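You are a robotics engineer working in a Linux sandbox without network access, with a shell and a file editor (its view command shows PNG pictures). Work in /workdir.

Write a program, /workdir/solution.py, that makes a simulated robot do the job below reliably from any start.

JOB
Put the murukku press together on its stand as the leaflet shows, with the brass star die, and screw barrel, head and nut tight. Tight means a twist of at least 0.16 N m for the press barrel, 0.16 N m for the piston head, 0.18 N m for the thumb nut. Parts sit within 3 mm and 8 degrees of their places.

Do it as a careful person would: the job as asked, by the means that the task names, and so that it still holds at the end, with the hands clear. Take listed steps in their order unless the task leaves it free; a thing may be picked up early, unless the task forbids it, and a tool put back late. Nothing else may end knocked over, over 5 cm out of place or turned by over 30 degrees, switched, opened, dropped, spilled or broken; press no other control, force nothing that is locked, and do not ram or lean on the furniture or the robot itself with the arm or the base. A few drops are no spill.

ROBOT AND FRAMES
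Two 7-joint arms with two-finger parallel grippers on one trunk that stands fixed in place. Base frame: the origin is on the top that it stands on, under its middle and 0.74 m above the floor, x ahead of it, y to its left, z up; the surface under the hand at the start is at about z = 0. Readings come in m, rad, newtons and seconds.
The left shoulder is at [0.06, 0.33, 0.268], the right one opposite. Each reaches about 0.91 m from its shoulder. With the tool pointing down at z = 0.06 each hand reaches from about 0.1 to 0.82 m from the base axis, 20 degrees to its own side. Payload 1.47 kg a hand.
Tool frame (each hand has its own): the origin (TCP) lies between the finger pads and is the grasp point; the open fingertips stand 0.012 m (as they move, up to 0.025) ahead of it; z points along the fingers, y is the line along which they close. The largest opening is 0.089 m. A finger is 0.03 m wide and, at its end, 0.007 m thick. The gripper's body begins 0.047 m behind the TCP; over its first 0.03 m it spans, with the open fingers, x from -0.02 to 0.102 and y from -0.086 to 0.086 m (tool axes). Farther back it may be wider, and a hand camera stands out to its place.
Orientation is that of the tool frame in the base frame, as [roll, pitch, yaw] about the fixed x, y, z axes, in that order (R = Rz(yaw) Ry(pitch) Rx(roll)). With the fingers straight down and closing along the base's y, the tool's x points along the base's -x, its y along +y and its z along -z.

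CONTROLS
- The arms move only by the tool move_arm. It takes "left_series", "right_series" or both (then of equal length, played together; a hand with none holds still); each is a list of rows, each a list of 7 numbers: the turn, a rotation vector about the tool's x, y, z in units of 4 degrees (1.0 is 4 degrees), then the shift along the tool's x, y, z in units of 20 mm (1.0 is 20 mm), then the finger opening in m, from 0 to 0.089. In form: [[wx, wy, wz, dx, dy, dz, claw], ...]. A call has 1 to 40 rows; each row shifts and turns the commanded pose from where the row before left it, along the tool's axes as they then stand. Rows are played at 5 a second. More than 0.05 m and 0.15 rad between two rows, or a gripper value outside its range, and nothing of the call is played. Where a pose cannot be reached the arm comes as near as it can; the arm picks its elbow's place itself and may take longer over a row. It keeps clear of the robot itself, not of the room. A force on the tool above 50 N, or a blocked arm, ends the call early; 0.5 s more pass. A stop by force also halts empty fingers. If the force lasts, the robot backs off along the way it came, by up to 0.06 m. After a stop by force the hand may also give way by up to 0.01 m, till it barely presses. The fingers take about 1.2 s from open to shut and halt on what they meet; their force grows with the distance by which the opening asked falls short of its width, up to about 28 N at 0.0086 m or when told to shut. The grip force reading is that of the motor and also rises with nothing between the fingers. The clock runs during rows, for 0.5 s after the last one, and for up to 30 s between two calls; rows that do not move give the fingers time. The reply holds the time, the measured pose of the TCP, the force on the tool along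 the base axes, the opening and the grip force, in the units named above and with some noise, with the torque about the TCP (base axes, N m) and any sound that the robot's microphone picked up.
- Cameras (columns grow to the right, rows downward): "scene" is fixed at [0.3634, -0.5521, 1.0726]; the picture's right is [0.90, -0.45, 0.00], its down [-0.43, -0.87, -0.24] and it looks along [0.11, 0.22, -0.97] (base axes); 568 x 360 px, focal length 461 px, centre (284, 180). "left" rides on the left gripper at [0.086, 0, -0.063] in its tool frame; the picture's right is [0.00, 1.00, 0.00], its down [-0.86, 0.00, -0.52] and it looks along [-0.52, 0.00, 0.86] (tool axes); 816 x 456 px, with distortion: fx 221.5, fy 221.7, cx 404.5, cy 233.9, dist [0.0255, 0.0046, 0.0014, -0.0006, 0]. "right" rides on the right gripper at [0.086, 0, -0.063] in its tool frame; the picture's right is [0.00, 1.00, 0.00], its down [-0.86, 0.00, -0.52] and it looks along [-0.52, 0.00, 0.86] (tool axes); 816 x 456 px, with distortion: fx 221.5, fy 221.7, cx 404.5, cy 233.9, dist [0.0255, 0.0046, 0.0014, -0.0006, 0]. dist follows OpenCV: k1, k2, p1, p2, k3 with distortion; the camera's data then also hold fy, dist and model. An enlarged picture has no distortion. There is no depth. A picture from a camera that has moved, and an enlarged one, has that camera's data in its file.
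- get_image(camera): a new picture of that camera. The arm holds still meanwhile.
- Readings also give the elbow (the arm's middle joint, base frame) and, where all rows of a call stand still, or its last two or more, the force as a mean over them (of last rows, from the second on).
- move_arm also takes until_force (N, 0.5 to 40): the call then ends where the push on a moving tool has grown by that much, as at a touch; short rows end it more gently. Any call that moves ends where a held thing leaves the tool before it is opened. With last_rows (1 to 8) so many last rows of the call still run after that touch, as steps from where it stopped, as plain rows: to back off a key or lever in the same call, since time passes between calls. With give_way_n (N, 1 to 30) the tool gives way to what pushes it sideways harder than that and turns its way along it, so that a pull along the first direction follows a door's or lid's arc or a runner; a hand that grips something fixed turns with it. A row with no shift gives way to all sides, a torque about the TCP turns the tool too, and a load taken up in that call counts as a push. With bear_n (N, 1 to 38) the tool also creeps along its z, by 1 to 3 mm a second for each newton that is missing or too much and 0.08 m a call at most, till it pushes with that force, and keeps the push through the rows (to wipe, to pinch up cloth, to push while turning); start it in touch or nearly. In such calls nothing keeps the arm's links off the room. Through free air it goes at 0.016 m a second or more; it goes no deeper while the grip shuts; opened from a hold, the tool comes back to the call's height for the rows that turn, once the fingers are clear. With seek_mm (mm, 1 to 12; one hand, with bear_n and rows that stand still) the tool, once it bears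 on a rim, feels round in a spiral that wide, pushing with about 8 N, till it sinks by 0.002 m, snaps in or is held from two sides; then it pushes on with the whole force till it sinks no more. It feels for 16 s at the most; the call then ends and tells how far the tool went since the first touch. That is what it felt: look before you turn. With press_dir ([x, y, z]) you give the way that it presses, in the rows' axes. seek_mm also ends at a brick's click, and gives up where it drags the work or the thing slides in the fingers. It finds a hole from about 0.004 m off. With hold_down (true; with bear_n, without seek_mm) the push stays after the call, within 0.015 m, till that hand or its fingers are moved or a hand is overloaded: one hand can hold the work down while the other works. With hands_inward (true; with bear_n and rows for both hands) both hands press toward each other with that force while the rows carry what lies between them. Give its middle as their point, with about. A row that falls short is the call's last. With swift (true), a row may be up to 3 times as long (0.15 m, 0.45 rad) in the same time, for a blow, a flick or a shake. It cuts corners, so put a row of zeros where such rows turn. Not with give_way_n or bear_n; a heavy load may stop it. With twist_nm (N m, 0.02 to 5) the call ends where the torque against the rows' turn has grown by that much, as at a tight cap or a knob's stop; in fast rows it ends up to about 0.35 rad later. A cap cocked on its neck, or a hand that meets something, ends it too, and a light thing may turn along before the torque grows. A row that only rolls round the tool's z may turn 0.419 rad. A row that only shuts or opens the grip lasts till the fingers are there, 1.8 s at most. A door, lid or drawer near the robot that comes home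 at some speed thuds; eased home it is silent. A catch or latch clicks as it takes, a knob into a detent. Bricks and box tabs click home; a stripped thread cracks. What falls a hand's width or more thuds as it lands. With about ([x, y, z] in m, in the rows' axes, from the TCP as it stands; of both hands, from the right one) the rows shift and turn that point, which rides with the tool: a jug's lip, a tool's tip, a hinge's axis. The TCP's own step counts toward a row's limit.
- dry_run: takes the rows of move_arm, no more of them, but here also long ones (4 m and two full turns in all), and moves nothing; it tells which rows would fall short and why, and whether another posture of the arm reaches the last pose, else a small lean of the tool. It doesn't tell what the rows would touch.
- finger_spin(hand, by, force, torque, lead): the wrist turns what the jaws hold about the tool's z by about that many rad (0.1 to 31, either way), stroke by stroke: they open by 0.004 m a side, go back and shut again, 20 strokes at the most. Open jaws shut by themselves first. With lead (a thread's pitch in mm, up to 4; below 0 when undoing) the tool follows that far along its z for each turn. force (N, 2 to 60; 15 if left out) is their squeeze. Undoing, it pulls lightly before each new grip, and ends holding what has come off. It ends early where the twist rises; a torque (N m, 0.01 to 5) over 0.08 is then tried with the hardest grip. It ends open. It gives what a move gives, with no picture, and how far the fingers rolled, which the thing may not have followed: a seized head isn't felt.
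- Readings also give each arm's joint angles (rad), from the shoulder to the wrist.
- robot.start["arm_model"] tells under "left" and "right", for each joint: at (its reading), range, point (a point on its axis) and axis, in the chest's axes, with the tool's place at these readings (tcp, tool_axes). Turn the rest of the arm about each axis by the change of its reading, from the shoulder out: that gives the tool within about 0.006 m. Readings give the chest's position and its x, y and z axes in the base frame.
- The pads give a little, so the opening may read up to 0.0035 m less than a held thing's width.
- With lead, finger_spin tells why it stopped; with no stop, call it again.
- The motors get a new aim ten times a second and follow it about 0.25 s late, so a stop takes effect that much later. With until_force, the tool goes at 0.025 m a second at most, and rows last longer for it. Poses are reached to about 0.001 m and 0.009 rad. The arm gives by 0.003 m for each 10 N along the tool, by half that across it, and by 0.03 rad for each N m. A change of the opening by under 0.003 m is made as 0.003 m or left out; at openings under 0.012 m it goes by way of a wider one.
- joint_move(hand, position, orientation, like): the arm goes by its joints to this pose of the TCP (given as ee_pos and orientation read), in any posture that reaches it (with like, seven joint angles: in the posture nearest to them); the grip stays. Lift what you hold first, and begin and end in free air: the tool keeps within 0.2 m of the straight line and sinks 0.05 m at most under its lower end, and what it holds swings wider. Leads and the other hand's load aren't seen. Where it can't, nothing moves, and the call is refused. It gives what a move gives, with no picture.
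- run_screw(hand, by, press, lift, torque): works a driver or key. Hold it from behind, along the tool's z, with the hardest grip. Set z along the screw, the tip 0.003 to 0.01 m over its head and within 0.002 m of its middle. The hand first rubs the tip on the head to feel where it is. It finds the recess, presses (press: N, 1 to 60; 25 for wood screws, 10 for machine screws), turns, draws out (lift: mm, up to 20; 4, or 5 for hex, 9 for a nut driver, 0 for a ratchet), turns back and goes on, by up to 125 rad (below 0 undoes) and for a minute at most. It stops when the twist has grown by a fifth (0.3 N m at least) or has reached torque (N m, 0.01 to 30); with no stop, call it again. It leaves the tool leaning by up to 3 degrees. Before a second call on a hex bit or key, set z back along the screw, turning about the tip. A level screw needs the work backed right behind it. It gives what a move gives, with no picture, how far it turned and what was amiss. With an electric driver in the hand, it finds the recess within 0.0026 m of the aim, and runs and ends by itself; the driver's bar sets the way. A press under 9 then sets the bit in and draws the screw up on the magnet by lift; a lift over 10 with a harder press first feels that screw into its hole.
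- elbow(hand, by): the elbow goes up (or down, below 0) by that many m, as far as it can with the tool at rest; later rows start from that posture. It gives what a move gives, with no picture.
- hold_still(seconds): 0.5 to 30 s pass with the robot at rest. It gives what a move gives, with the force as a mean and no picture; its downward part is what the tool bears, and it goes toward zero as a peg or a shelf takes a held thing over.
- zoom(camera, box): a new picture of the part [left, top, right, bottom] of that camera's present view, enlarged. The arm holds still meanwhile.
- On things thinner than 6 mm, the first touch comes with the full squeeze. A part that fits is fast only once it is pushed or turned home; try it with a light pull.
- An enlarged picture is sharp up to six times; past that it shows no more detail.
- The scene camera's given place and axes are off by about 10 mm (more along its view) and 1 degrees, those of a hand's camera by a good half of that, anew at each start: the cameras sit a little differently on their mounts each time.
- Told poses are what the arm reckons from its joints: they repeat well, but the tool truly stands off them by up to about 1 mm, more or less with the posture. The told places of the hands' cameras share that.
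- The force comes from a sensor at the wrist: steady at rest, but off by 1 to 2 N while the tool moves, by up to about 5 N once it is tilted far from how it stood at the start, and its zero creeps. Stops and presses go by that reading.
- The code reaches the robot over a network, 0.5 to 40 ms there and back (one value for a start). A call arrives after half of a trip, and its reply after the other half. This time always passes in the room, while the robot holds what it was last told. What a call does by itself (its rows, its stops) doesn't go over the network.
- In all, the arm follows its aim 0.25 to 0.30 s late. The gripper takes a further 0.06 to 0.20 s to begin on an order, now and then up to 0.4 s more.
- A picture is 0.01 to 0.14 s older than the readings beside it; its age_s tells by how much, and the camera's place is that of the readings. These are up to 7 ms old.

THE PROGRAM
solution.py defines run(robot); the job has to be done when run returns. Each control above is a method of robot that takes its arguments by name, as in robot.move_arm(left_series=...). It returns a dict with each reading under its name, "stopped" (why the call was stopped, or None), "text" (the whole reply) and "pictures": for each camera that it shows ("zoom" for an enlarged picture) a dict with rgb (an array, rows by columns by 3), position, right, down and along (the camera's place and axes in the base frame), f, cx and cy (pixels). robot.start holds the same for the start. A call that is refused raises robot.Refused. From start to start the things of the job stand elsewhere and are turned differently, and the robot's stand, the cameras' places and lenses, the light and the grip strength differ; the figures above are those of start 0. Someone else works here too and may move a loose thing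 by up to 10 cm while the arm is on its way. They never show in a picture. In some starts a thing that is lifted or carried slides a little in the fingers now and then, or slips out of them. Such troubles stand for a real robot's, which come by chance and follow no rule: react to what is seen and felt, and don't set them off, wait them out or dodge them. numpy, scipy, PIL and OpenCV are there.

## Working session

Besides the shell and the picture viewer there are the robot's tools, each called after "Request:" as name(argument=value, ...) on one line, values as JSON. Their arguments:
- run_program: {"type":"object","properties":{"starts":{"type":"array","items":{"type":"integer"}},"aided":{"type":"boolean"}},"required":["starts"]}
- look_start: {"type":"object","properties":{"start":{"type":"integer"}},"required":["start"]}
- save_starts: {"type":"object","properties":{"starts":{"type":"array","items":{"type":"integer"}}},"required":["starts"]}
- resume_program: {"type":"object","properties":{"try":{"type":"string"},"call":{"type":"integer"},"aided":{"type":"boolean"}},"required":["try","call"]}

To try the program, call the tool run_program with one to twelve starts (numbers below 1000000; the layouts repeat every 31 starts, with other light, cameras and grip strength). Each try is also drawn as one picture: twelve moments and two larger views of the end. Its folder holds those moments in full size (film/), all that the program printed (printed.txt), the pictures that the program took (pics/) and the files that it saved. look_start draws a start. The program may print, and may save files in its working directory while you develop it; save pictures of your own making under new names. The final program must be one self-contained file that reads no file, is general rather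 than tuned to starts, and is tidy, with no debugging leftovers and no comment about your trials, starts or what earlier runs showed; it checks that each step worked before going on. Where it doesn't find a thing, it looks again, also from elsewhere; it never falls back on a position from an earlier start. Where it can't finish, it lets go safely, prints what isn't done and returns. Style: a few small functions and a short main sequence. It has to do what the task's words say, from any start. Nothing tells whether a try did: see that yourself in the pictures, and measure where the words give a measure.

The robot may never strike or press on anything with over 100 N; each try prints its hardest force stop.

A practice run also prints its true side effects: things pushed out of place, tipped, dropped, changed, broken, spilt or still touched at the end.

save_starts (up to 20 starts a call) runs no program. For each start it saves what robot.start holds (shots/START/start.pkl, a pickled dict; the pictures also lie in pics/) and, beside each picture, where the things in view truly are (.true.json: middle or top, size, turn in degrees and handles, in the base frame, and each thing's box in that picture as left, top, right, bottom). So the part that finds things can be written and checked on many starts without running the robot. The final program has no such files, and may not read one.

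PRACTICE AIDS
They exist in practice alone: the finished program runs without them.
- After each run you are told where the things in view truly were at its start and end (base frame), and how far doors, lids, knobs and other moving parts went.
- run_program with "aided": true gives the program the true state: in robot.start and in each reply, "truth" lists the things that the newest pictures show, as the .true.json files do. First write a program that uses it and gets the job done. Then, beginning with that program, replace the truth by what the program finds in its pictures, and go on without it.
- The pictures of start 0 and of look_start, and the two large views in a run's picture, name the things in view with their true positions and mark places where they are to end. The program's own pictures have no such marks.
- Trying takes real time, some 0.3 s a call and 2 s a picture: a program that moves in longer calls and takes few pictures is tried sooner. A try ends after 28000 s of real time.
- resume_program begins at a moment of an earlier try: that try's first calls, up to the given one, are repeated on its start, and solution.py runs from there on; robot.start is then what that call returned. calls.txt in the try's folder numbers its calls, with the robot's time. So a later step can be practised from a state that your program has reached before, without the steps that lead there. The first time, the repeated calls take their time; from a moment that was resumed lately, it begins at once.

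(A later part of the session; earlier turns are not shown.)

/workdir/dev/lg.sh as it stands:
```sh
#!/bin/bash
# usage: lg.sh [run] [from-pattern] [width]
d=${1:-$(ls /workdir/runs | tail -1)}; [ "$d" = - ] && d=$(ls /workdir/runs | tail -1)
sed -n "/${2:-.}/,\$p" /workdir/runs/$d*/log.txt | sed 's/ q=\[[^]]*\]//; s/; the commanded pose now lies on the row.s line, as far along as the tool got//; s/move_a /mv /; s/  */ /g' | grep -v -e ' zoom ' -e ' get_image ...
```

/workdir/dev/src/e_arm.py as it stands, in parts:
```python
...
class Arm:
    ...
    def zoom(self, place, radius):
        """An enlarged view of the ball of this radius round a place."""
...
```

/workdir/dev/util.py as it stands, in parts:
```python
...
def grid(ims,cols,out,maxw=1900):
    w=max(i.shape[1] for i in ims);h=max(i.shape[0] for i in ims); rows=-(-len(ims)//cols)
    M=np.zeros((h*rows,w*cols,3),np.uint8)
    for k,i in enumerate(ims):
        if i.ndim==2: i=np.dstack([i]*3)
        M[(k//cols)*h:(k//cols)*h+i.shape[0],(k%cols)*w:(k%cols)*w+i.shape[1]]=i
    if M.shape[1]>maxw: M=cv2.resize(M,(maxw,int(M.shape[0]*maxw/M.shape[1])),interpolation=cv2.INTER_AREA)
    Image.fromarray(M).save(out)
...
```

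```bash
cd /workdir; dev/lg.sh | sed "s/t=[0-9]* //; s/mv r {'n': [0-9]*}//; s/, 0.0[0-9]*)//g; s/p=\[[^]]*\] tilt=0\.[0-9]//" | grep -v ' dry ' | cut -c1-200
```

```text
 #3 hold_s r {'seconds': 0.5}  yaw=123 f=[0.9 0.6 0.1] tq=[-0.09 0.14 -0.02] w=0.0418 g=0 
 TRUTH head [0.416, -0.15, 0.1] yaw -87.0 tilt 0 [0.035, 0.166] 
 TRUTH crank [0.417, -0.182, 0.164] yaw -89.0 tilt 1 [0.141, 0.188] 
 TRUTH nut [0.416, -0.15, 0.164] yaw -24.0 tilt 0 [0.157, 0.171] 
 #5   yaw=123 f=[1. 0.3 0.1] tq=[-0.07 0.17 -0.02] w=0.0418 g=0 
0.011 0.35 [ 0.22 -0.84 -0.5 ] 0.87 0.101 [ 0.7 0.4 0.2 2.2 2.3 0.5 -2.7]
0.0138 0.33 [ 0.47 -0.81 -0.34] 0.94 0.079 [ 0.6 0.8 0.2 2.3 -0.2 -1.2 -0.2]
0.0117 0.35 [ 0.47 -0.81 -0.34] 0.94 0.089 [ 0.6 0.8 0.2 2.3 -0.2 -1.2 -0.2]
0.011 0.37 [ 0.47 -0.81 -0.34] 0.94 0.099 [ 0.6 0.7 0.2 2.4 -0.2 -1.1 -0.1]
0.011 0.53 [ 0.43 -0.75 -0.5 ] 0.87 0.101 [ 0.6 0.6 0.3 2.4 -0.1 -0.9 -0.2]
0.0138 0.34 [ 0.66 -0.66 -0.34] 0.94 0.079 [ 1.3 0.8 -0.3 2.3 0.2 -1.2 0.2]
0.0117 0.36 [ 0.66 -0.66 -0.34] 0.94 0.089 [ 1.3 0.8 -0.3 2.3 0.2 -1.1 0.2]
0.011 0.38 [ 0.66 -0.66 -0.34] 0.94 0.099 [ 1.3 0.8 -0.3 2.4 0.2 -1.1 0.2]
0.011 0.54 [ 0.61 -0.61 -0.5 ] 0.87 0.101 [ 1.4 0.6 -0.4 2.4 0.2 -0.8 0.3]
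0.011 0.38 [ 0.75 -0.43 -0.5 ] 0.87 0.101 [ 1.2 0.4 -0.2 2.2 -2.3 0.5 2.7]
0.0138 0.35 [ 0.91 -0.24 -0.34] 0.94 0.079 [ 1.3 0.5 -0.1 2.1 -2. 0.9 2.7]
0.0117 0.38 [ 0.91 -0.24 -0.34] 0.94 0.089 [ 1.3 0.5 -0.1 2.1 -2. 0.9 2.7]
0.011 0.4 [ 0.91 -0.24 -0.34] 0.94 0.099 [ 1.3 0.5 -0.1 2.2 -1.9 0.9 2.7]
0.011 0.58 [ 0.84 -0.22 -0.5 ] 0.87 0.101 [ 1.3 0.4 -0.2 2.1 -1.8 0.7 2.5]
0.015 0.39 [ 0.98 -0. -0.17] 0.98 0.077 [ 1.5 0.7 -0.2 1.9 -1.6 1.2 2.7]
0.0125 0.4 [ 0.98 -0. -0.17] 0.98 0.087 [ 1.5 0.7 -0.2 2. -1.6 1.2 2.7]
0.011 0.42 [ 0.98 -0. -0.17] 0.98 0.097 [ 1.5 0.7 -0.1 2. -1.6 1.2 2.6]
0.0138 0.5 [ 0.94 -0. -0.34] 0.94 0.079 [ 1.4 0.6 -0.2 2. -1.6 1. 2.6]
0.0117 0.51 [ 0.94 -0. -0.34] 0.94 0.089 [ 1.4 0.6 -0.2 2. -1.6 1. 2.5]
0.011 0.53 [ 0.94 -0. -0.34] 0.94 0.099 [ 1.4 0.6 -0.2 2. -1.6 1.1 2.5]
0.011 0.68 [ 0.87 -0. -0.5 ] 0.87 0.101 [ 1.4 0.5 -0.2 2. -1.4 0.9 2.4]
 #18 mv l {'n': 40} p=[ 0.3382 -0.1502 0.3205] tilt=70.0 yaw=180 f=[-0.5 -0.5 -0.9] tq=[ 0.02 -0.12 0.05] w=0.0800 g=0 
 #19 mv l {'n': 5} p=[ 0.3373 -0.1506 0.1035] tilt=70.1 yaw=-180 f=[-0.1 -0.4 -0.8] tq=[ 0.01 -0.09 0.03] w=0.0800 g=0 
 #20 mv l {'n': 18, 'until_force': 5} p=[ 0.4042 -0.1502 0.0799] tilt=70.0 yaw=-180 f=[-0.7 -0.5 -1. ] tq=[ 0.01 -0.17 0.05] w=0.0800 g=0 
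 #21 mv l {'n': 1} p=[ 0.404 -0.15 0.0798] tilt=70.0 yaw=-180 f=[-0.8 -0.3 -0.6] tq=[ 0.01 -0.13 0.04] w=0.0499 g=28 
 yaw 0 0.003964264523248872 every row is in reach
 yaw 15 -0.0011984752284031792 every row is in reach
 yaw 30 -0.004376731440658685 every row is in reach
 yaw 45 -0.005433249672385704 every row is in reach
 yaw 60 -0.007920179446440398 every row is in reach
 yaw 75 -0.007920179446440398 every row is in reach
 yaw 90 -0.00801948753790914 every row is in reach
 yaw 105 -0.00801948753790914 every row is in reach
 yaw 120 -0.005622380269505109 every row is in reach
 yaw 135 -0.005385187271092318 every row is in reach
 yaw 150 -0.0038801851315444537 every row is in reach
 yaw 165 -0.0011984752284031931 every row is in reach
 yaw 180 0.003964264523248872 every row is in reach
 yaw 195 -0.001198475228403207 every row is in reach
 yaw 210 -0.004376731440658685 every row is in reach
 yaw 225 -0.005433249672385704 every row is in reach
 yaw 240 -0.007920179446440398 every row is in reach
 yaw 255 -0.007920179446440398 every row is in reach
 yaw 270 -0.00801948753790914 every row is in reach
 yaw 285 -0.00801948753790914 every row is in reach
 yaw 300 -0.005622380269505109 every row is in reach
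 yaw 315 -0.005385187271092318 right hand would fall short: row 3 (row 3: the arm would meet the other arm; short by 0.018 m and 0.
 yaw 330 -0.0038801851315444676 right hand would fall short: row 3 (row 3: the arm would meet the other arm; short by 0.009 m and 0.
 yaw 345 -0.0011984752284031862 every row is in reach
 #47   yaw=-146 f=[1. 0.3 0.3] tq=[-0.05 0.16 -0.01] w=0.0418 g=0 
 #48   yaw=-146 f=[1. 0.6 0.5] tq=[-0.09 0.16 -0.02] w=0.0418 g=0 
 #50   yaw=-146 f=[1. 0.4 0.4] tq=[-0.07 0.09 -0.01] w=0.0279 g=28 
 #51   yaw=-160 f=[0.6 0.2 1. ] tq=[-0.07 0.16 0.02] w=0.0279 g=28 
 yaws [('nut', -38.0, 0.157), ('head', -87.0, ('ring', -41.0]
 #52   yaw=-175 f=[0.9 0.3 0.7] tq=[-0.04 0.21 0. ] w=0.0279 g=28 
 yaws [('nut', -53.0, 0.157), ('head', -87.0, ('ring', -41.0]
 #53   yaw=171 f=[1. 0.4 0.4] tq=[-0.04 0.2 -0.01] w=0.0279 g=28 
 yaws [('nut', -67.0, 0.157), ('head', -87.0, ('ring', -41.0]
 #54   yaw=157 f=[1.2 2.1 0.4] tq=[ 0.09 0.08 -0.02] w=0.0279 g=28 
 yaws [('nut', -81.0, 0.157), ('head', -87.0, ('ring', -41.0]
 #55   yaw=143 f=[1.8 1.4 0.4] tq=[-0.01 0.12 -0.01] w=0.0279 g=28 
 yaws [('nut', -95.0, 0.157), ('head', -87.0, ('ring', -41.0]
 #56   yaw=143 f=[1. 0.2 0.4] tq=[-0.04 0.16 -0.01] w=0.0418 g=0 
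 #57   yaw=-146 f=[0.9 0.4 0.3] tq=[-0.06 0.14 -0.01] w=0.0418 g=0 
 #58   yaw=-146 f=[0.3 0.7 0.4] tq=[-0.04 0.09 0. ] w=0.0276 g=28 
 #59   yaw=-160 f=[0.6 0.8 0.3] tq=[-0.02 0.13 -0.04] w=0.0276 g=28 
 yaws [('nut', -110.0, 0.157), ('head', -87.0, ('ring', -41.0]
 #60   yaw=-174 f=[0.5 0.7 0.4] tq=[-0.05 0.11 0.02] w=0.0276 g=28 
 yaws [('nut', -124.0, 0.157), ('head', -87.0, ('ring', -41.0]
 #61   yaw=171 f=[0.7 0.6 0.4] tq=[-0.04 0.11 -0.03] w=0.0276 g=28 
 yaws [('nut', -138.0, 0.157), ('head', -87.0, ('ring', -41.0]
 #62   yaw=157 f=[1.7 0.8 0.2] tq=[-0.07 0.22 0.09] w=0.0276 g=28 
 yaws [('nut', -152.0, 0.157), ('head', -87.0, ('ring', -41.0]
 #63   yaw=143 f=[1.2 1.4 0.6] tq=[0.04 0.09 0.18] w=0.0276 g=28 
 yaws [('nut', -167.0, 0.157), ('head', -87.0, ('ring', -41.0]
 #64   yaw=142 f=[0.8 0.4 0.2] tq=[-0.07 0.13 -0.01] w=0.0415 g=0 
 #65   yaw=-146 f=[0.8 0.3 0.4] tq=[-0.06 0.13 -0.01] w=0.0415 g=0 
 #66   yaw=-146 f=[ 1.1 -0.4 0.4] tq=[-0.06 0.16 0. ] w=0.0276 g=29 
 #67   yaw=-160 f=[1.2 0. 0.5] tq=[-0.06 0.16 0.24] w=0.0273 g=28 
 yaws [('nut', -173.0, 0.157), ('head', -87.0, ('ring', -41.0]
 #68   yaw=-174 f=[0.8 0.3 0.3] tq=[-0.05 0.13 0.27] w=0.0276 g=27 
 yaws [('nut', -180.0, 0.157), ('head', -87.0, ('ring', -42.0]
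 #69   yaw=172 f=[0.5 0.7 0.3] tq=[-0.04 0.16 0.09] w=0.0276 g=28 
 yaws [('nut', -180.0, 0.157), ('head', -87.0, ('ring', -41.0]
 #70   yaw=157 f=[1.2 0. 0.3] tq=[-0.04 0.11 0.29] w=0.0276 g=28 
 yaws [('nut', 180.0, 0.157), ('head', -87.0, ('ring', -42.0]
 #71   yaw=143 f=[1. 0.6 0.4] tq=[-0.04 0.14 0.11] w=0.0276 g=28 
 yaws [('nut', 180.0, 0.157), ('head', -87.0, ('ring', -41.0]
 #72   yaw=143 f=[0.7 0.3 0.3] tq=[-0.05 0.11 -0.02] w=0.0415 g=0 
 #73   yaw=-146 f=[0.7 0.5 0.4] tq=[-0.08 0.12 -0.01] w=0.0415 g=0 
 #74   yaw=-146 f=[1.1 0.6 0.3] tq=[-0.07 0.16 -0.02] w=0.0415 g=0 
 #75   yaw=-146 f=[ 2.3 -1.8 0.9] tq=[-0.08 0.15 -0.01] w=0.0279 g=28 
 #76   yaw=-160 f=[ 2.3 -0.7 2.4] tq=[-0.08 0.1 0.07] w=0.0276 g=28 
 yaws [('nut', 180.0, 0.157), ('head', -87.0, ('ring', -41.0]
 #77   yaw=-174 f=[ 0.9 -0.6 3.4] tq=[-0.06 0.14 0.24] w=0.0276 g=28 
 yaws [('nut', 179.0, 0.157), ('head', -87.0, ('ring', -42.0]
 #78   yaw=172 f=[0.7 0.3 0.7] tq=[-0.02 0.16 0.1 ] w=0.0276 g=28 
 yaws [('nut', 179.0, 0.157), ('head', -87.0, ('ring', -42.0]
 #79   yaw=158 f=[-0.6 0.8 1.2] tq=[-0.03 0.18 0.29] w=0.0276 g=28 
 yaws [('nut', 179.0, 0.157), ('head', -87.0, ('ring', -42.0]
 #80   yaw=143 f=[1.2 0.8 0.3] tq=[-0.05 0.09 0.1 ] w=0.0276 g=28 
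 yaws [('nut', 179.0, 0.157), ('head', -87.0, ('ring', -42.0]
 #81   yaw=142 f=[0.8 0.4 0.4] tq=[-0.07 0.12 -0.01] w=0.0418 g=0 
 #82   yaw=-146 f=[0.7 0.4 0.5] tq=[-0.07 0.11 -0.01] w=0.0418 g=0 
 #83   yaw=-146 f=[ 2.1 -1.1 1. ] tq=[-0.1 0.13 -0.02] w=0.0276 g=28 
 #84   yaw=-160 f=[ 2.4 -1.2 0.5] tq=[-0.08 0.04 0.11] w=0.0276 g=28 
 yaws [('nut', 179.0, 0.157), ('head', -87.0, ('ring', -41.0]
 #85   yaw=-174 f=[ 0.9 -0.3 0.7] tq=[-0.08 0.12 0.27] w=0.0276 g=28 
 yaws [('nut', 178.0, 0.157), ('head', -87.0, ('ring', -42.0]
 #86   yaw=171 f=[0.8 0.4 0.4] tq=[-0.02 0.11 0.12] w=0.0276 g=28 
 yaws [('nut', 178.0, 0.157), ('head', -87.0, ('ring', -42.0]
 #87   yaw=158 f=[0.4 0. 0.7] tq=[-0.06 0.08 0.35] w=0.0276 g=28 
 yaws [('nut', 178.0, 0.157), ('head', -87.0, ('ring', -42.0]
 #88   yaw=143 f=[0.8 0.8 0.4] tq=[0.06 0.04 0.12] w=0.0279 g=28 
 yaws [('nut', 178.0, 0.157), ('head', -87.0, ('ring', -42.0]
 #89   yaw=143 f=[0.6 0.6 0.3] tq=[-0.09 0.1 -0.01] w=0.0418 g=0 
 #90   yaw=-146 f=[0.7 0.5 0.3] tq=[-0.08 0.11 -0.02] w=0.0418 g=0 
```

```bash
cd /workdir; ls runs/013_start28/pics | grep png | tr '\n' ' '; ls runs/015_start28/pics runs/017_start28/pics runs/018_start28/pics | grep png | tr '\n' ' '; python - <<'E'
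import sys,glob; sys.path.insert(0,'/workdir/dev')
from util import *
def z(r): return sorted(glob.glob(f'/workdir/runs/{r}*/pics/*zoom.png'))
a,b,c,d=z('013'),z('017'),z('018'),z('019')
fs=[a[12],a[13],a[14],a[18],z('015')[0],b[0],c[0],c[2],c[4],d[0],d[3],d[4],d[7],d[8],d[10],d[11]]
grid([np.array(Image.open(f).convert('RGB'))[:,100:716] for f in fs],4,'/workdir/dev/a.png')
E
```

```text
000_left.png 000_right.png 000_scene.png 001_scene.png 006_zoom.png 009_zoom.png 013_zoom.png 016_zoom.png 020_zoom.png 023_zoom.png 027_zoom.png 031_zoom.png 035_zoom.png 038_zoom.png 042_zoom.png 045_zoom.png 061_scene.png 074_zoom.png 078_zoom.png 092_zoom.png 099_zoom.png 103_zoom.png 106_zoom.png 117_zoom.png 123_zoom.png 127_zoom.png 130_zoom.png 144_right.png 145_scene.png 158_zoom.png 159_scene.png 162_zoom.png 163_scene.png 166_zoom.png 167_scene.png 169_scene.png 170_right.png 171_scene.png 176_right.png 202_zoom.png 205_zoom.png 208_zoom.png 211_zoom.png 214_zoom.png 217_zoom.png 218_zoom.png 219_right.png 220_scene.png 225_right.png 242_zoom.png 245_zoom.png 249_zoom.png 252_zoom.png 255_zoom.png 258_zoom.png 
```

View /workdir/dev/a.png

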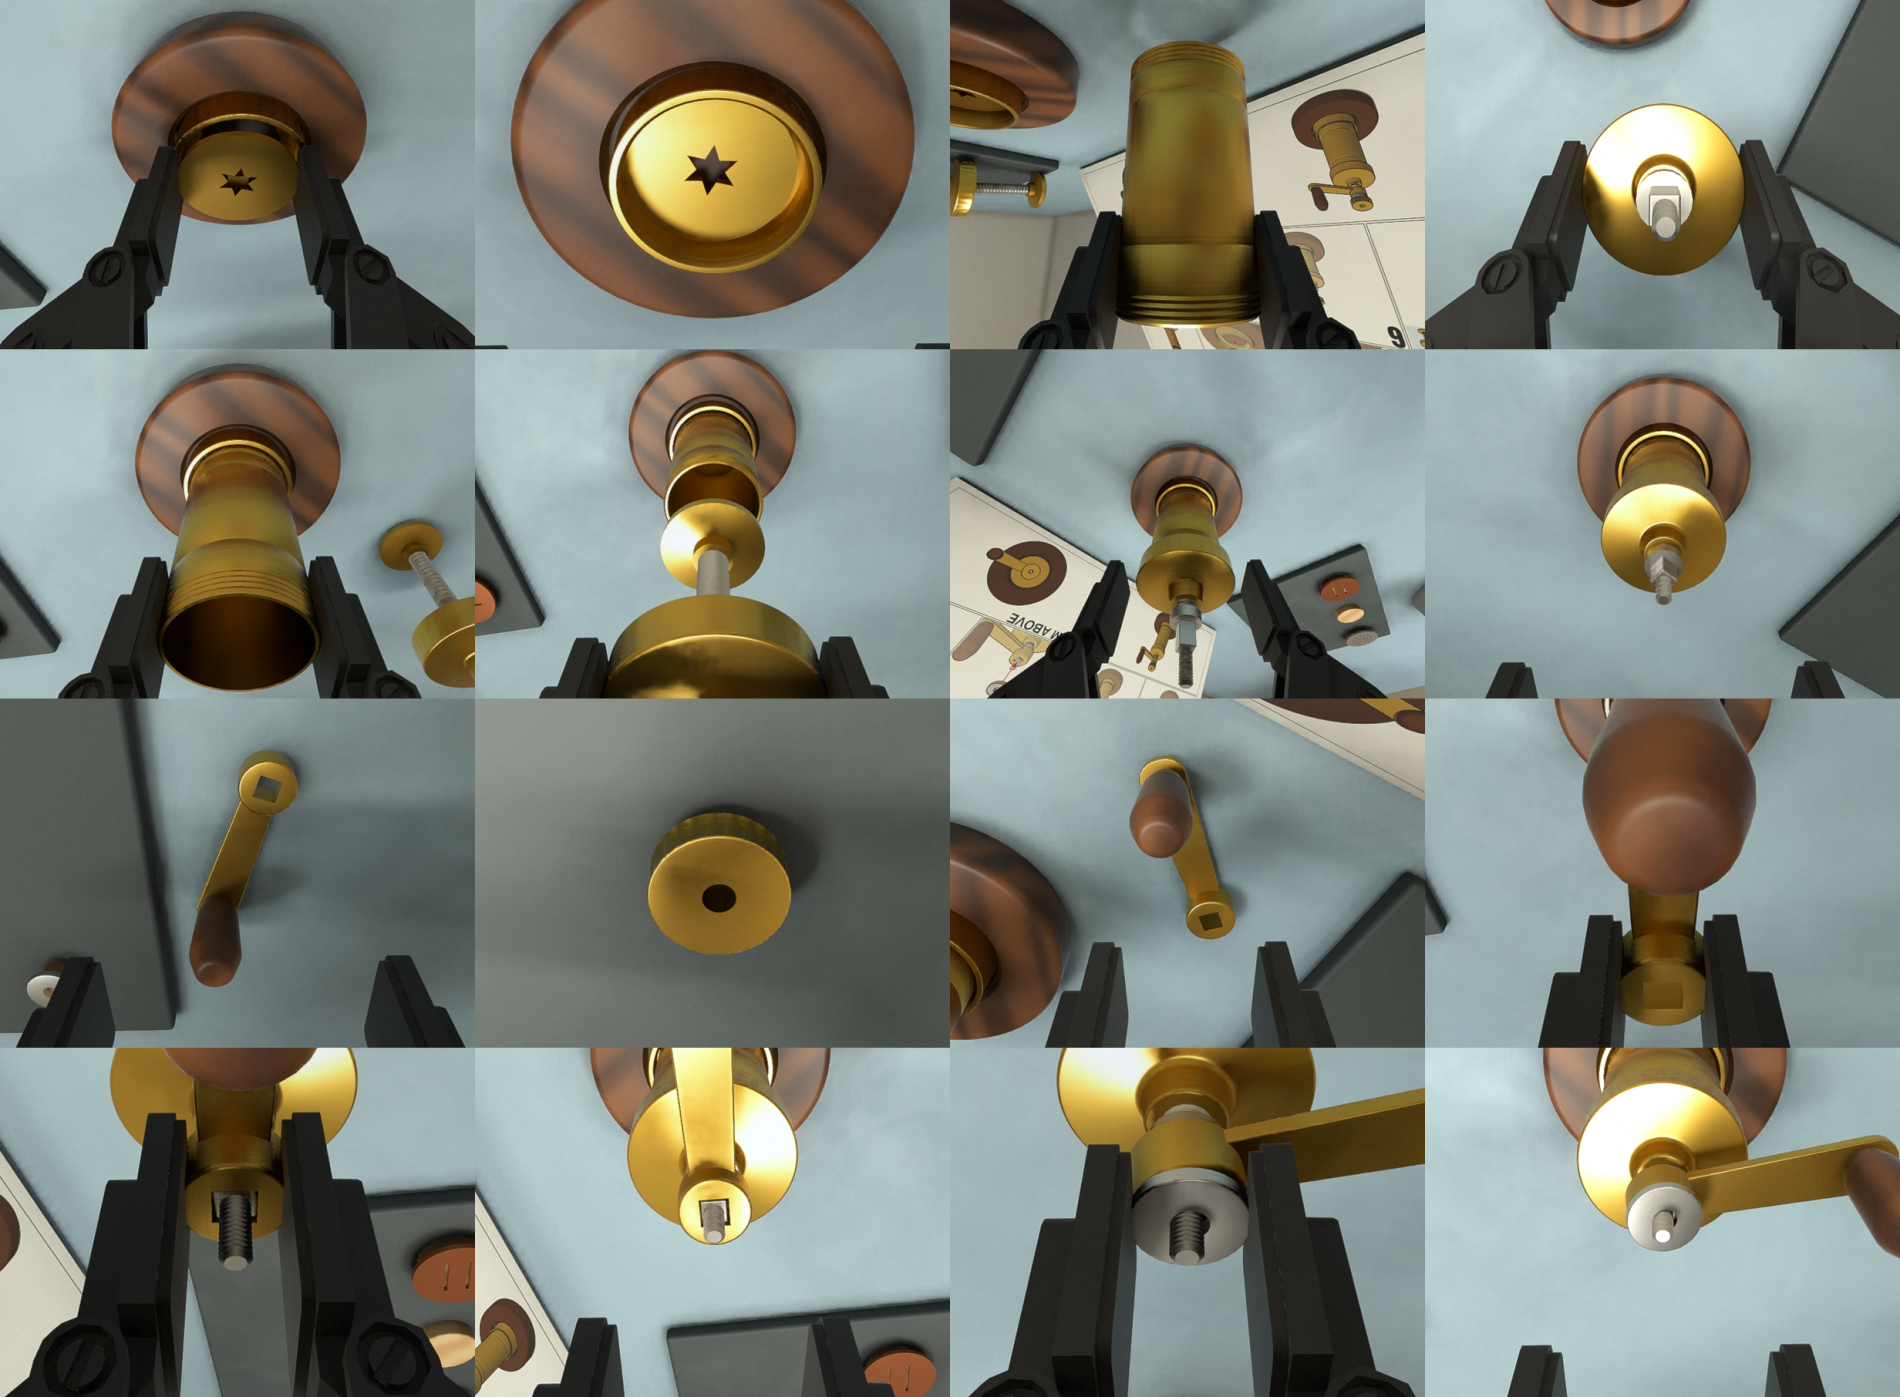

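```bash
cd /workdir; ls; ls dev dev/src; wc -l dev/src/*.py dev/*.py; cat dev/src/a_geom.py dev/src/b_parts.py
```

```text
dev
pics
runs
shots
solution.py
start0
dev:
a.png
b.png
base0.py
build.py
kin0.py
lg.sh
m0.png
m1.png
m2.png
m3.png
mont.py
spy.py
src
t1.py
t2.py
t3.py
t4.py
t5.py
tab.py
tab.txt
tab2.py
util.py
x0.py
x1.py
x2.py

dev/src:
a_geom.py
b_parts.py
c_view.py
d_fit.py
e_arm.py
f_world.py
h_grasp.py
  124 dev/src/a_geom.py
   46 dev/src/b_parts.py
   65 dev/src/c_view.py
  133 dev/src/d_fit.py
  186 dev/src/e_arm.py
  104 dev/src/f_world.py
  128 dev/src/h_grasp.py
   62 dev/base0.py
    7 dev/build.py
   25 dev/kin0.py
   10 dev/mont.py
   41 dev/spy.py
   29 dev/t1.py
   38 dev/t2.py
   39 dev/t3.py
   16 dev/t4.py
   21 dev/t5.py
    9 dev/tab.py
   16 dev/tab2.py
   47 dev/util.py
   84 dev/x0.py
   23 dev/x1.py
   38 dev/x2.py
 1291 total
"""Puts the murukku press together: ring, star die, barrel, piston head, crank, washer, thumb nut."""
import itertools
import math

import cv2
import numpy as np
from scipy import ndimage
from scipy.spatial import ConvexHull, cKDTree
from scipy.spatial.transform import Rotation

MM = 0.001
X, Y, Z = np.eye(3)
DOWN = np.diag([-1.0, 1.0, -1.0])


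class Trouble(Exception):
    """A step did not work out."""


# ---------------------------------------------------------------- geometry

def unit(v):
    return np.asarray(v, float) / np.linalg.norm(v)


def turn(vector):
    return cv2.Rodrigues(np.asarray(vector, float))[0]


def turn_vector(matrix):
    return Rotation.from_matrix(matrix).as_rotvec()


def swing(a, b):
    """The shortest turn that takes the direction a to b."""
    axis = np.cross(a, b)
    if np.linalg.norm(axis) < 1e-9:
        return np.eye(3) if np.dot(a, b) > 0 else turn(math.pi * unit(np.cross(a, [0.6, 0.48, 0.64])))
    return turn(unit(axis) * math.atan2(np.linalg.norm(axis), np.dot(a, b)))


def level(angle):
    return np.array([math.cos(angle), math.sin(angle), 0.0])


def bearing(v):
    return math.atan2(v[1], v[0])


def wrap(angle, period=2 * math.pi):
    return (angle + period / 2) % period - period / 2


def pose(place=(0, 0, 0), axes=np.eye(3)):
    result = np.eye(4)
    result[:3, :3], result[:3, 3] = axes, place
    return result


def inverse(frame):
    return pose(-frame[:3, :3].T @ frame[:3, 3], frame[:3, :3].T)


def apply(frame, points):
    return np.asarray(points) @ frame[:3, :3].T + frame[:3, 3]


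def shifted(frame, shift):
    return pose(frame[:3, 3] + shift, frame[:3, :3])


def from_above(place, yaw):
    """A tool pose with the fingers straight down; at yaw 0 they close along y."""
    return pose(place, turn(yaw * Z) @ DOWN)


def tilt_of(frame):
    return math.degrees(math.acos(np.clip(frame[2, 2], -1, 1)))


def gap(a, b):
    return float(np.linalg.norm(a[:3, 3] - b[:3, 3]))


def box(x, y, z):
    return np.array(list(itertools.product(x, y, z)), float)


def lathe(*profile, x=0.0):
    """The corners of a convex body of revolution; the profile is (radius, height) in mm."""
    angles = np.linspace(0, 2 * math.pi, 48, endpoint=False)
    return MM * np.vstack([np.c_[x + r * np.cos(angles), r * np.sin(angles), np.full(48, z)] for r, z in profile])


def in_polygon(points, polygon):
    """How far points lie inside a convex polygon whose corners run counter-clockwise."""
    edges = np.roll(polygon, -1, 0) - polygon
    inward = np.c_[-edges[:, 1], edges[:, 0]] / (np.linalg.norm(edges, axis=1)[:, None] + 1e-12)
    return (points @ inward.T - (polygon * inward).sum(1)).min(1)


def hull_order(points):
    return cv2.convexHull(points.astype(np.float32), returnPoints=False)[:, 0]


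def ramp(value, low, high):
    return np.clip((value - low) / (high - low), 0, 1)



def skin(corners, spacing):
    """Points scattered over the surface of a convex body."""
    faces = corners[ConvexHull(corners).simplices]
    areas = np.linalg.norm(np.cross(faces[:, 1] - faces[:, 0], faces[:, 2] - faces[:, 0]), axis=1) / 2
    chance, count = np.random.default_rng(0), int(areas.sum() / spacing ** 2)
    chosen = faces[chance.choice(len(faces), count, p=areas / areas.sum())]
    return np.vstack([corners, (chance.dirichlet(np.ones(3), count)[..., None] * chosen).sum(1)])


def box_distance(points, boxes):
    """The least distance from any of the points to any of the boxes; below 0 inside."""
    beyond = np.maximum(boxes[:, 0] - points[:, None], points[:, None] - boxes[:, 1])
    distances = np.linalg.norm(np.maximum(beyond, 0), axis=2) + np.minimum(beyond.max(2), 0)
    return distances.min(initial=1.0)

# ---------------------------------------------------------------- the things

class Thing:
    """Convex pieces, each with its colour, round an upright z axis that starts at the foot.

    A waist is a round stretch to take it by: its x, its lowest and highest z and its width, in mm.
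    """

    def __init__(self, name, pieces, waists=(), hole=()):
        self.name, self.pieces, self.waists, self.hole = name, pieces, MM * np.array(waists), hole
        self.corners = np.vstack([points for _, points in pieces])
        self.skin = np.vstack([skin(points, 3.5 * MM) for _, points in pieces])
        self.middle = (self.corners.min(0) + self.corners.max(0)) / 2
        self.radius = np.linalg.norm(self.corners - self.middle, axis=1).max()
        self.height = self.corners[:, 2].max()
        self.pose = None

    @property
    def centre(self):
        return apply(self.pose, self.middle)


def make_things():
    arm = MM * np.vstack([box([0], (-7, 7), (0.5, 4.2)), box([66], (-8.5, 8.5), (0.5, 4.2))])
    things = [
        Thing("stand", [("shade", lathe((58, 0), (58, 16))),
                        ("wood", lathe((58, 16), (58, 19.6), (57.3, 21.3), (55.6, 22)))]),
        Thing("ring", [("brass", lathe((29, 0), (29, 16)))], [(0, 7, 16, 58)],
              [lathe((18, 0)), lathe((18, 3)), lathe((25.5, 16))]),
        Thing("die", [("brass", lathe((24.5, 0), (24.5, 2.4)))], [(0, -3.5, 2.4, 49)]),
        Thing("barrel", [("brass", lathe((24.5, 0), (25, 8), (25, 87), (24.5, 95)))], [(0, 70, 86, 50)]),
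        Thing("head", [("brass", lathe((20, 0), (21.8, 2), (21.8, 6))), ("brass", lathe((8, 6), (8, 13))),
                       ("steel", lathe((6, 13), (6, 102))), ("brass", lathe((29, 71.5), (29, 87))),
                       ("brass", lathe((10, 87), (9, 97))), ("steel", lathe((8, 102), (8, 107))),
                       ("steel", MM * box((-4, 4), (-4, 4), (107, 118))), ("steel", lathe((3, 118), (3, 131)))],
              [(0, 71.5, 87, 58)]),
        Thing("crank", [("brass", lathe((10.5, 0), (10.5, 11))), ("brass", arm),
                        ("wood", lathe((8, 4.2), (10, 30), (9.5, 40), (7, 46), x=63))],
              [(0, 2, 11, 21), (63, 22, 40, 20)]),
        Thing("washer", [("steel", lathe((11, 0), (11, 3)))], [(0, -3, 3, 22)]),
        Thing("nut", [("brass", lathe((8, 0), (8, 4.5))), ("brass", lathe((14, 4.5), (14, 14)))], [(0, 4.5, 14, 28)]),
        Thing("steel die", [("steel", lathe((24.5, 0), (24.5, 2.4)))]),
        Thing("copper die", [("wood", lathe((24.5, 0), (24.5, 2.4)))]),
    ]
    return {thing.name: thing for thing in things}
```

```bash
cd /workdir; cat dev/src/c_view.py dev/src/d_fit.py
```

```text
# ---------------------------------------------------------------- pictures

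class Eye:
    """A camera's mounting error, to be learnt from its pictures."""

    def __init__(self):
        self.error = np.eye(4)


class View:
    """An undistorted picture with its camera, sorted by colours."""

    def __init__(self, picture, eye, hiding=()):
        axes = Rotation.from_matrix(np.c_[picture["right"], picture["down"], picture["along"]]).as_matrix()
        self.told, self.eye = pose(picture["position"], axes), eye
        self.f, self.middle = picture["f"], np.array([picture["cx"], picture["cy"]]) - 0.5
        rgb = np.ascontiguousarray(picture["rgb"])
        self.seen = np.ones(rgb.shape[:2], np.uint8)
        if "dist" in picture:
            lens = np.array([[self.f, 0, self.middle[0]], [0, picture["fy"], self.middle[1]], [0, 0, 1]])
            plain = np.array([[self.f, 0, self.middle[0]], [0, self.f, self.middle[1]], [0, 0, 1]])
            rgb, white = (cv2.undistort(image, lens, np.array(picture["dist"]), None, plain)
                          for image in (rgb, 255 * self.seen))
            self.seen = (white == 255).astype(np.uint8)
        self.rgb, self.maps = rgb, {}
        for corners in hiding:
            self.paint(self.seen, corners, 0)

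    @property
    def camera(self):
        return self.told @ self.eye.error

    def project(self, points):
        local = apply(inverse(self.camera), points)
        depth = np.maximum(local[..., 2], 0.004)
        return self.middle + self.f * local[..., :2] / depth[..., None], depth

    def paint(self, image, corners, value):
        pixels = np.clip(self.project(corners)[0], -2e4, 2e4)
        cv2.fillConvexPoly(image, np.int32(np.round(pixels[hull_order(pixels)])), value)

    def colour(self, name):
        """For each pixel how much it looks like that stuff, from 0 to 1; NaN where the view is blocked."""
        if name not in self.maps:
            self.maps[name] = np.where(self.seen, likeness(self.rgb, name), np.nan).astype(np.float32)
        return self.maps[name]

    def sample(self, name, pixels):
        """The colour's likeness at these pixels; NaN outside the picture."""
        coordinates = np.moveaxis(pixels[..., ::-1], -1, 0)
        return ndimage.map_coordinates(self.colour(name), coordinates, order=1, cval=np.nan)


def likeness(rgb, name):
    smooth = cv2.GaussianBlur(rgb.astype(np.float32), (0, 0), 0.8)
    r, g, b = np.moveaxis(np.log(smooth + 6), -1, 0)
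    yellow, red = 2 * g - r - b, r - g
    glare = ramp(smooth[..., :2].min(-1), 232, 248)
    if name == "brass":
        return np.maximum(ramp(g - b, 0.15, 0.55) * ramp(yellow, 0.05, 0.3), glare)
    if name == "wood":
        return ramp(red, 0.05, 0.3) * ramp(-yellow, -0.25, -0.05)
    raise ValueError(name)


# ---------------------------------------------------------------- fitting outlines to pictures

def trace(view, corners, spacing):
    """Points along the outline of a convex piece: in space, in the picture, their outward normals, the polygon."""
    pixels, depth = view.project(corners)
    order = hull_order(pixels)
    polygon, ahead = pixels[order], np.roll(order, -1)
    edges = pixels[ahead] - polygon
    lengths = np.linalg.norm(edges, axis=1) + 1e-9
    ends = np.cumsum(lengths)
    count = int(np.clip(ends[-1] * depth.mean() / view.f / spacing, 12, 150))
    along = (np.arange(count) + 0.5) * ends[-1] / count
    edge = np.searchsorted(ends, along)
    share = (1 - (ends[edge] - along) / lengths[edge])[:, None]
    points = corners[order[edge]] * (1 - share) + corners[ahead[edge]] * share
    normals = np.c_[edges[edge, 1], -edges[edge, 0]] / lengths[edge, None]
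    return points, view.project(points)[0], normals, polygon


def outline(view, thing, frame, others=(), colours=("brass", "wood")):
    """The visible outline of a thing, piece by piece: colour, points, pixels, normals."""
    traced = [(colour, *trace(view, apply(frame, corners), 1.5 * MM)) for colour, corners in thing.pieces]
    margin = 1.0 * MM * view.f / view.project(frame[:3, 3])[1]
    covers = [polygon for *_, polygon in traced] + list(others)
    result = []
    for index, (colour, points, pixels, normals, _) in enumerate(traced):
        if colour in colours:
            free = np.ones(len(points), bool)
            for other, polygon in enumerate(covers):
                if other != index:
                    free &= in_polygon(pixels, polygon) < -margin
            result.append((colour, points[free], pixels[free], normals[free]))
    rims = [trace(view, apply(frame, corners), 1.5 * MM) for corners in thing.hole]
    for points, pixels, normals, own in rims:
        free = np.ones(len(points), bool)
        for *_, polygon in rims:
            free &= (polygon is own) | (in_polygon(pixels, polygon) > 0)
        for polygon in others:
            free &= in_polygon(pixels, polygon) < -margin
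        result.append((thing.pieces[0][0], points[free], pixels[free], -normals[free]))
    return [piece for piece in result if len(piece[1])]


def find_edges(view, colour, pixels, normals, reach):
    """Where along each normal the colour ends, in pixels, and how clearly; NaN where that is hidden."""
    step = max(0.6, reach / 8)
    offsets = step * np.arange(-11, 12)
    profile = view.sample(colour, pixels[:, None] + offsets[:, None] * normals[:, None])
    hidden = np.isnan(profile[:, 8:15]).any(1)
    drop = np.nan_to_num(profile[:, :-1] - profile[:, 1:])
    where = (offsets[1:] + offsets[:-1]) / 2
    window = np.ones(5)
    strength = ndimage.convolve1d(drop, window, mode="constant")
    best = np.argmax(strength * np.exp(-0.5 * (where / (8 * step)) ** 2), 1)
    near = np.maximum(drop, 0) * (np.abs(np.arange(len(where)) - best[:, None]) <= 3)
    found = (near * where).sum(1) / (near.sum(1) + 1e-6)
    return found, np.where(hidden, np.nan, np.clip(strength[np.arange(len(best)), best], 0, 1))


def edge_terms(view, thing, frame, others, reach, colours):
    """Misses of the outline in m, their clearness, and their slopes for the thing's and the camera's motion."""
    camera, terms = view.camera, []
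    for colour, points, pixels, normals in outline(view, thing, frame, others, colours):
        local = apply(inverse(camera), points)
        scale = np.maximum(local[:, 2], 0.004) / view.f
        miss, clear = find_edges(view, colour, pixels, normals, reach / scale.mean())
        slope = np.c_[normals, -(normals * (pixels - view.middle) / view.f).sum(1)]
        world = slope @ camera[:3, :3].T
        terms.append(np.c_[miss * scale, clear, scale, world, np.cross(points - frame[:3, 3], world),
                           -slope, -np.cross(local, slope)])
    terms = np.vstack(terms) if terms else np.zeros((0, 15))
    return terms[~np.isnan(terms[:, 1])]


def silhouettes(view, things):
    polygons = []
    for thing in things:
        for _, corners in thing.pieces:
            pixels = view.project(apply(thing.pose, corners))[0]
            polygons.append(pixels[hull_order(pixels)])
    return polygons


def nudge(frame, step):
    return pose(frame[:3, 3] + step[:3], turn(step[3:]) @ frame[:3, :3])


LOOSE = np.array([0.02, 0.02, 0.02, 0.5, 0.5, 0.5])
LEVEL = np.array([0.02, 0.02, 0.02, 1e-5, 1e-5, 0.5])
RESTING = np.array([0.02, 0.02, 1e-6, 1e-5, 1e-5, 0.5])
COARSE_TO_FINE = MM * np.array([10, 10, 7, 5, 3, 2, 1.5, 1, 1])


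def solve_step(terms, slopes, reach, prior, moved):
    """A robust least-squares step that shrinks the misses, held back by the prior's spreads."""
    miss, clear, pixel = terms[:, 0], terms[:, 1], terms[:, 2]
    spread, step = np.maximum(reach / 3, pixel), np.zeros(len(prior))
    for _ in range(3):
        weight = clear ** 2 / (spread ** 2 + (miss - slopes @ step) ** 2) / 10
        step = np.linalg.solve(slopes.T * weight @ slopes + np.diag(prior ** -2.0),
                               slopes.T @ (weight * miss) - moved / prior ** 2)
    return step, float(np.mean((clear > 0.35) & (np.abs(miss - slopes @ step) < 0.6 * MM + pixel)))


def change(start, frame):
    return np.r_[frame[:3, 3] - start[:3, 3], turn_vector(frame[:3, :3] @ start[:3, :3].T)]


def fit(thing, start, views, freedom=LOOSE, reaches=COARSE_TO_FINE, others=(), colours=("brass", "wood")):
    """The pose near start at which the thing's outline matches the pictures, and the share of it that does."""
    frame, match, covers = start, 0.0, [silhouettes(view, others) for view in views]
    for reach in reaches:
        terms = np.vstack([edge_terms(view, thing, frame, cover, reach, colours) for view, cover in zip(views, covers)])
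        if len(terms) < 12:
            return frame, 0.0
        step, match = solve_step(terms, terms[:, 3:9], reach, freedom, change(start, frame))
        frame = nudge(frame, step)
    return frame, match


def fit_mounting(eye, stand, views):
    """Learns a camera's mounting error, and the stand's place, from pictures of the stand from many sides."""
    start, match = stand.pose, 0.0
    prior = np.r_[RESTING, [0.008] * 3, [0.015] * 3]
    for reach in np.r_[0.02, 0.02, COARSE_TO_FINE]:
        terms = np.vstack([edge_terms(view, stand, stand.pose, (), reach, ("wood",)) for view in views])
        moved = np.r_[change(start, stand.pose), change(np.eye(4), eye.error)]
        step, match = solve_step(terms, terms[:, 3:], reach, prior, moved)
        stand.pose = nudge(stand.pose, step[:6])
        eye.error = eye.error @ pose(step[6:9], turn(step[9:]))
    return match
```

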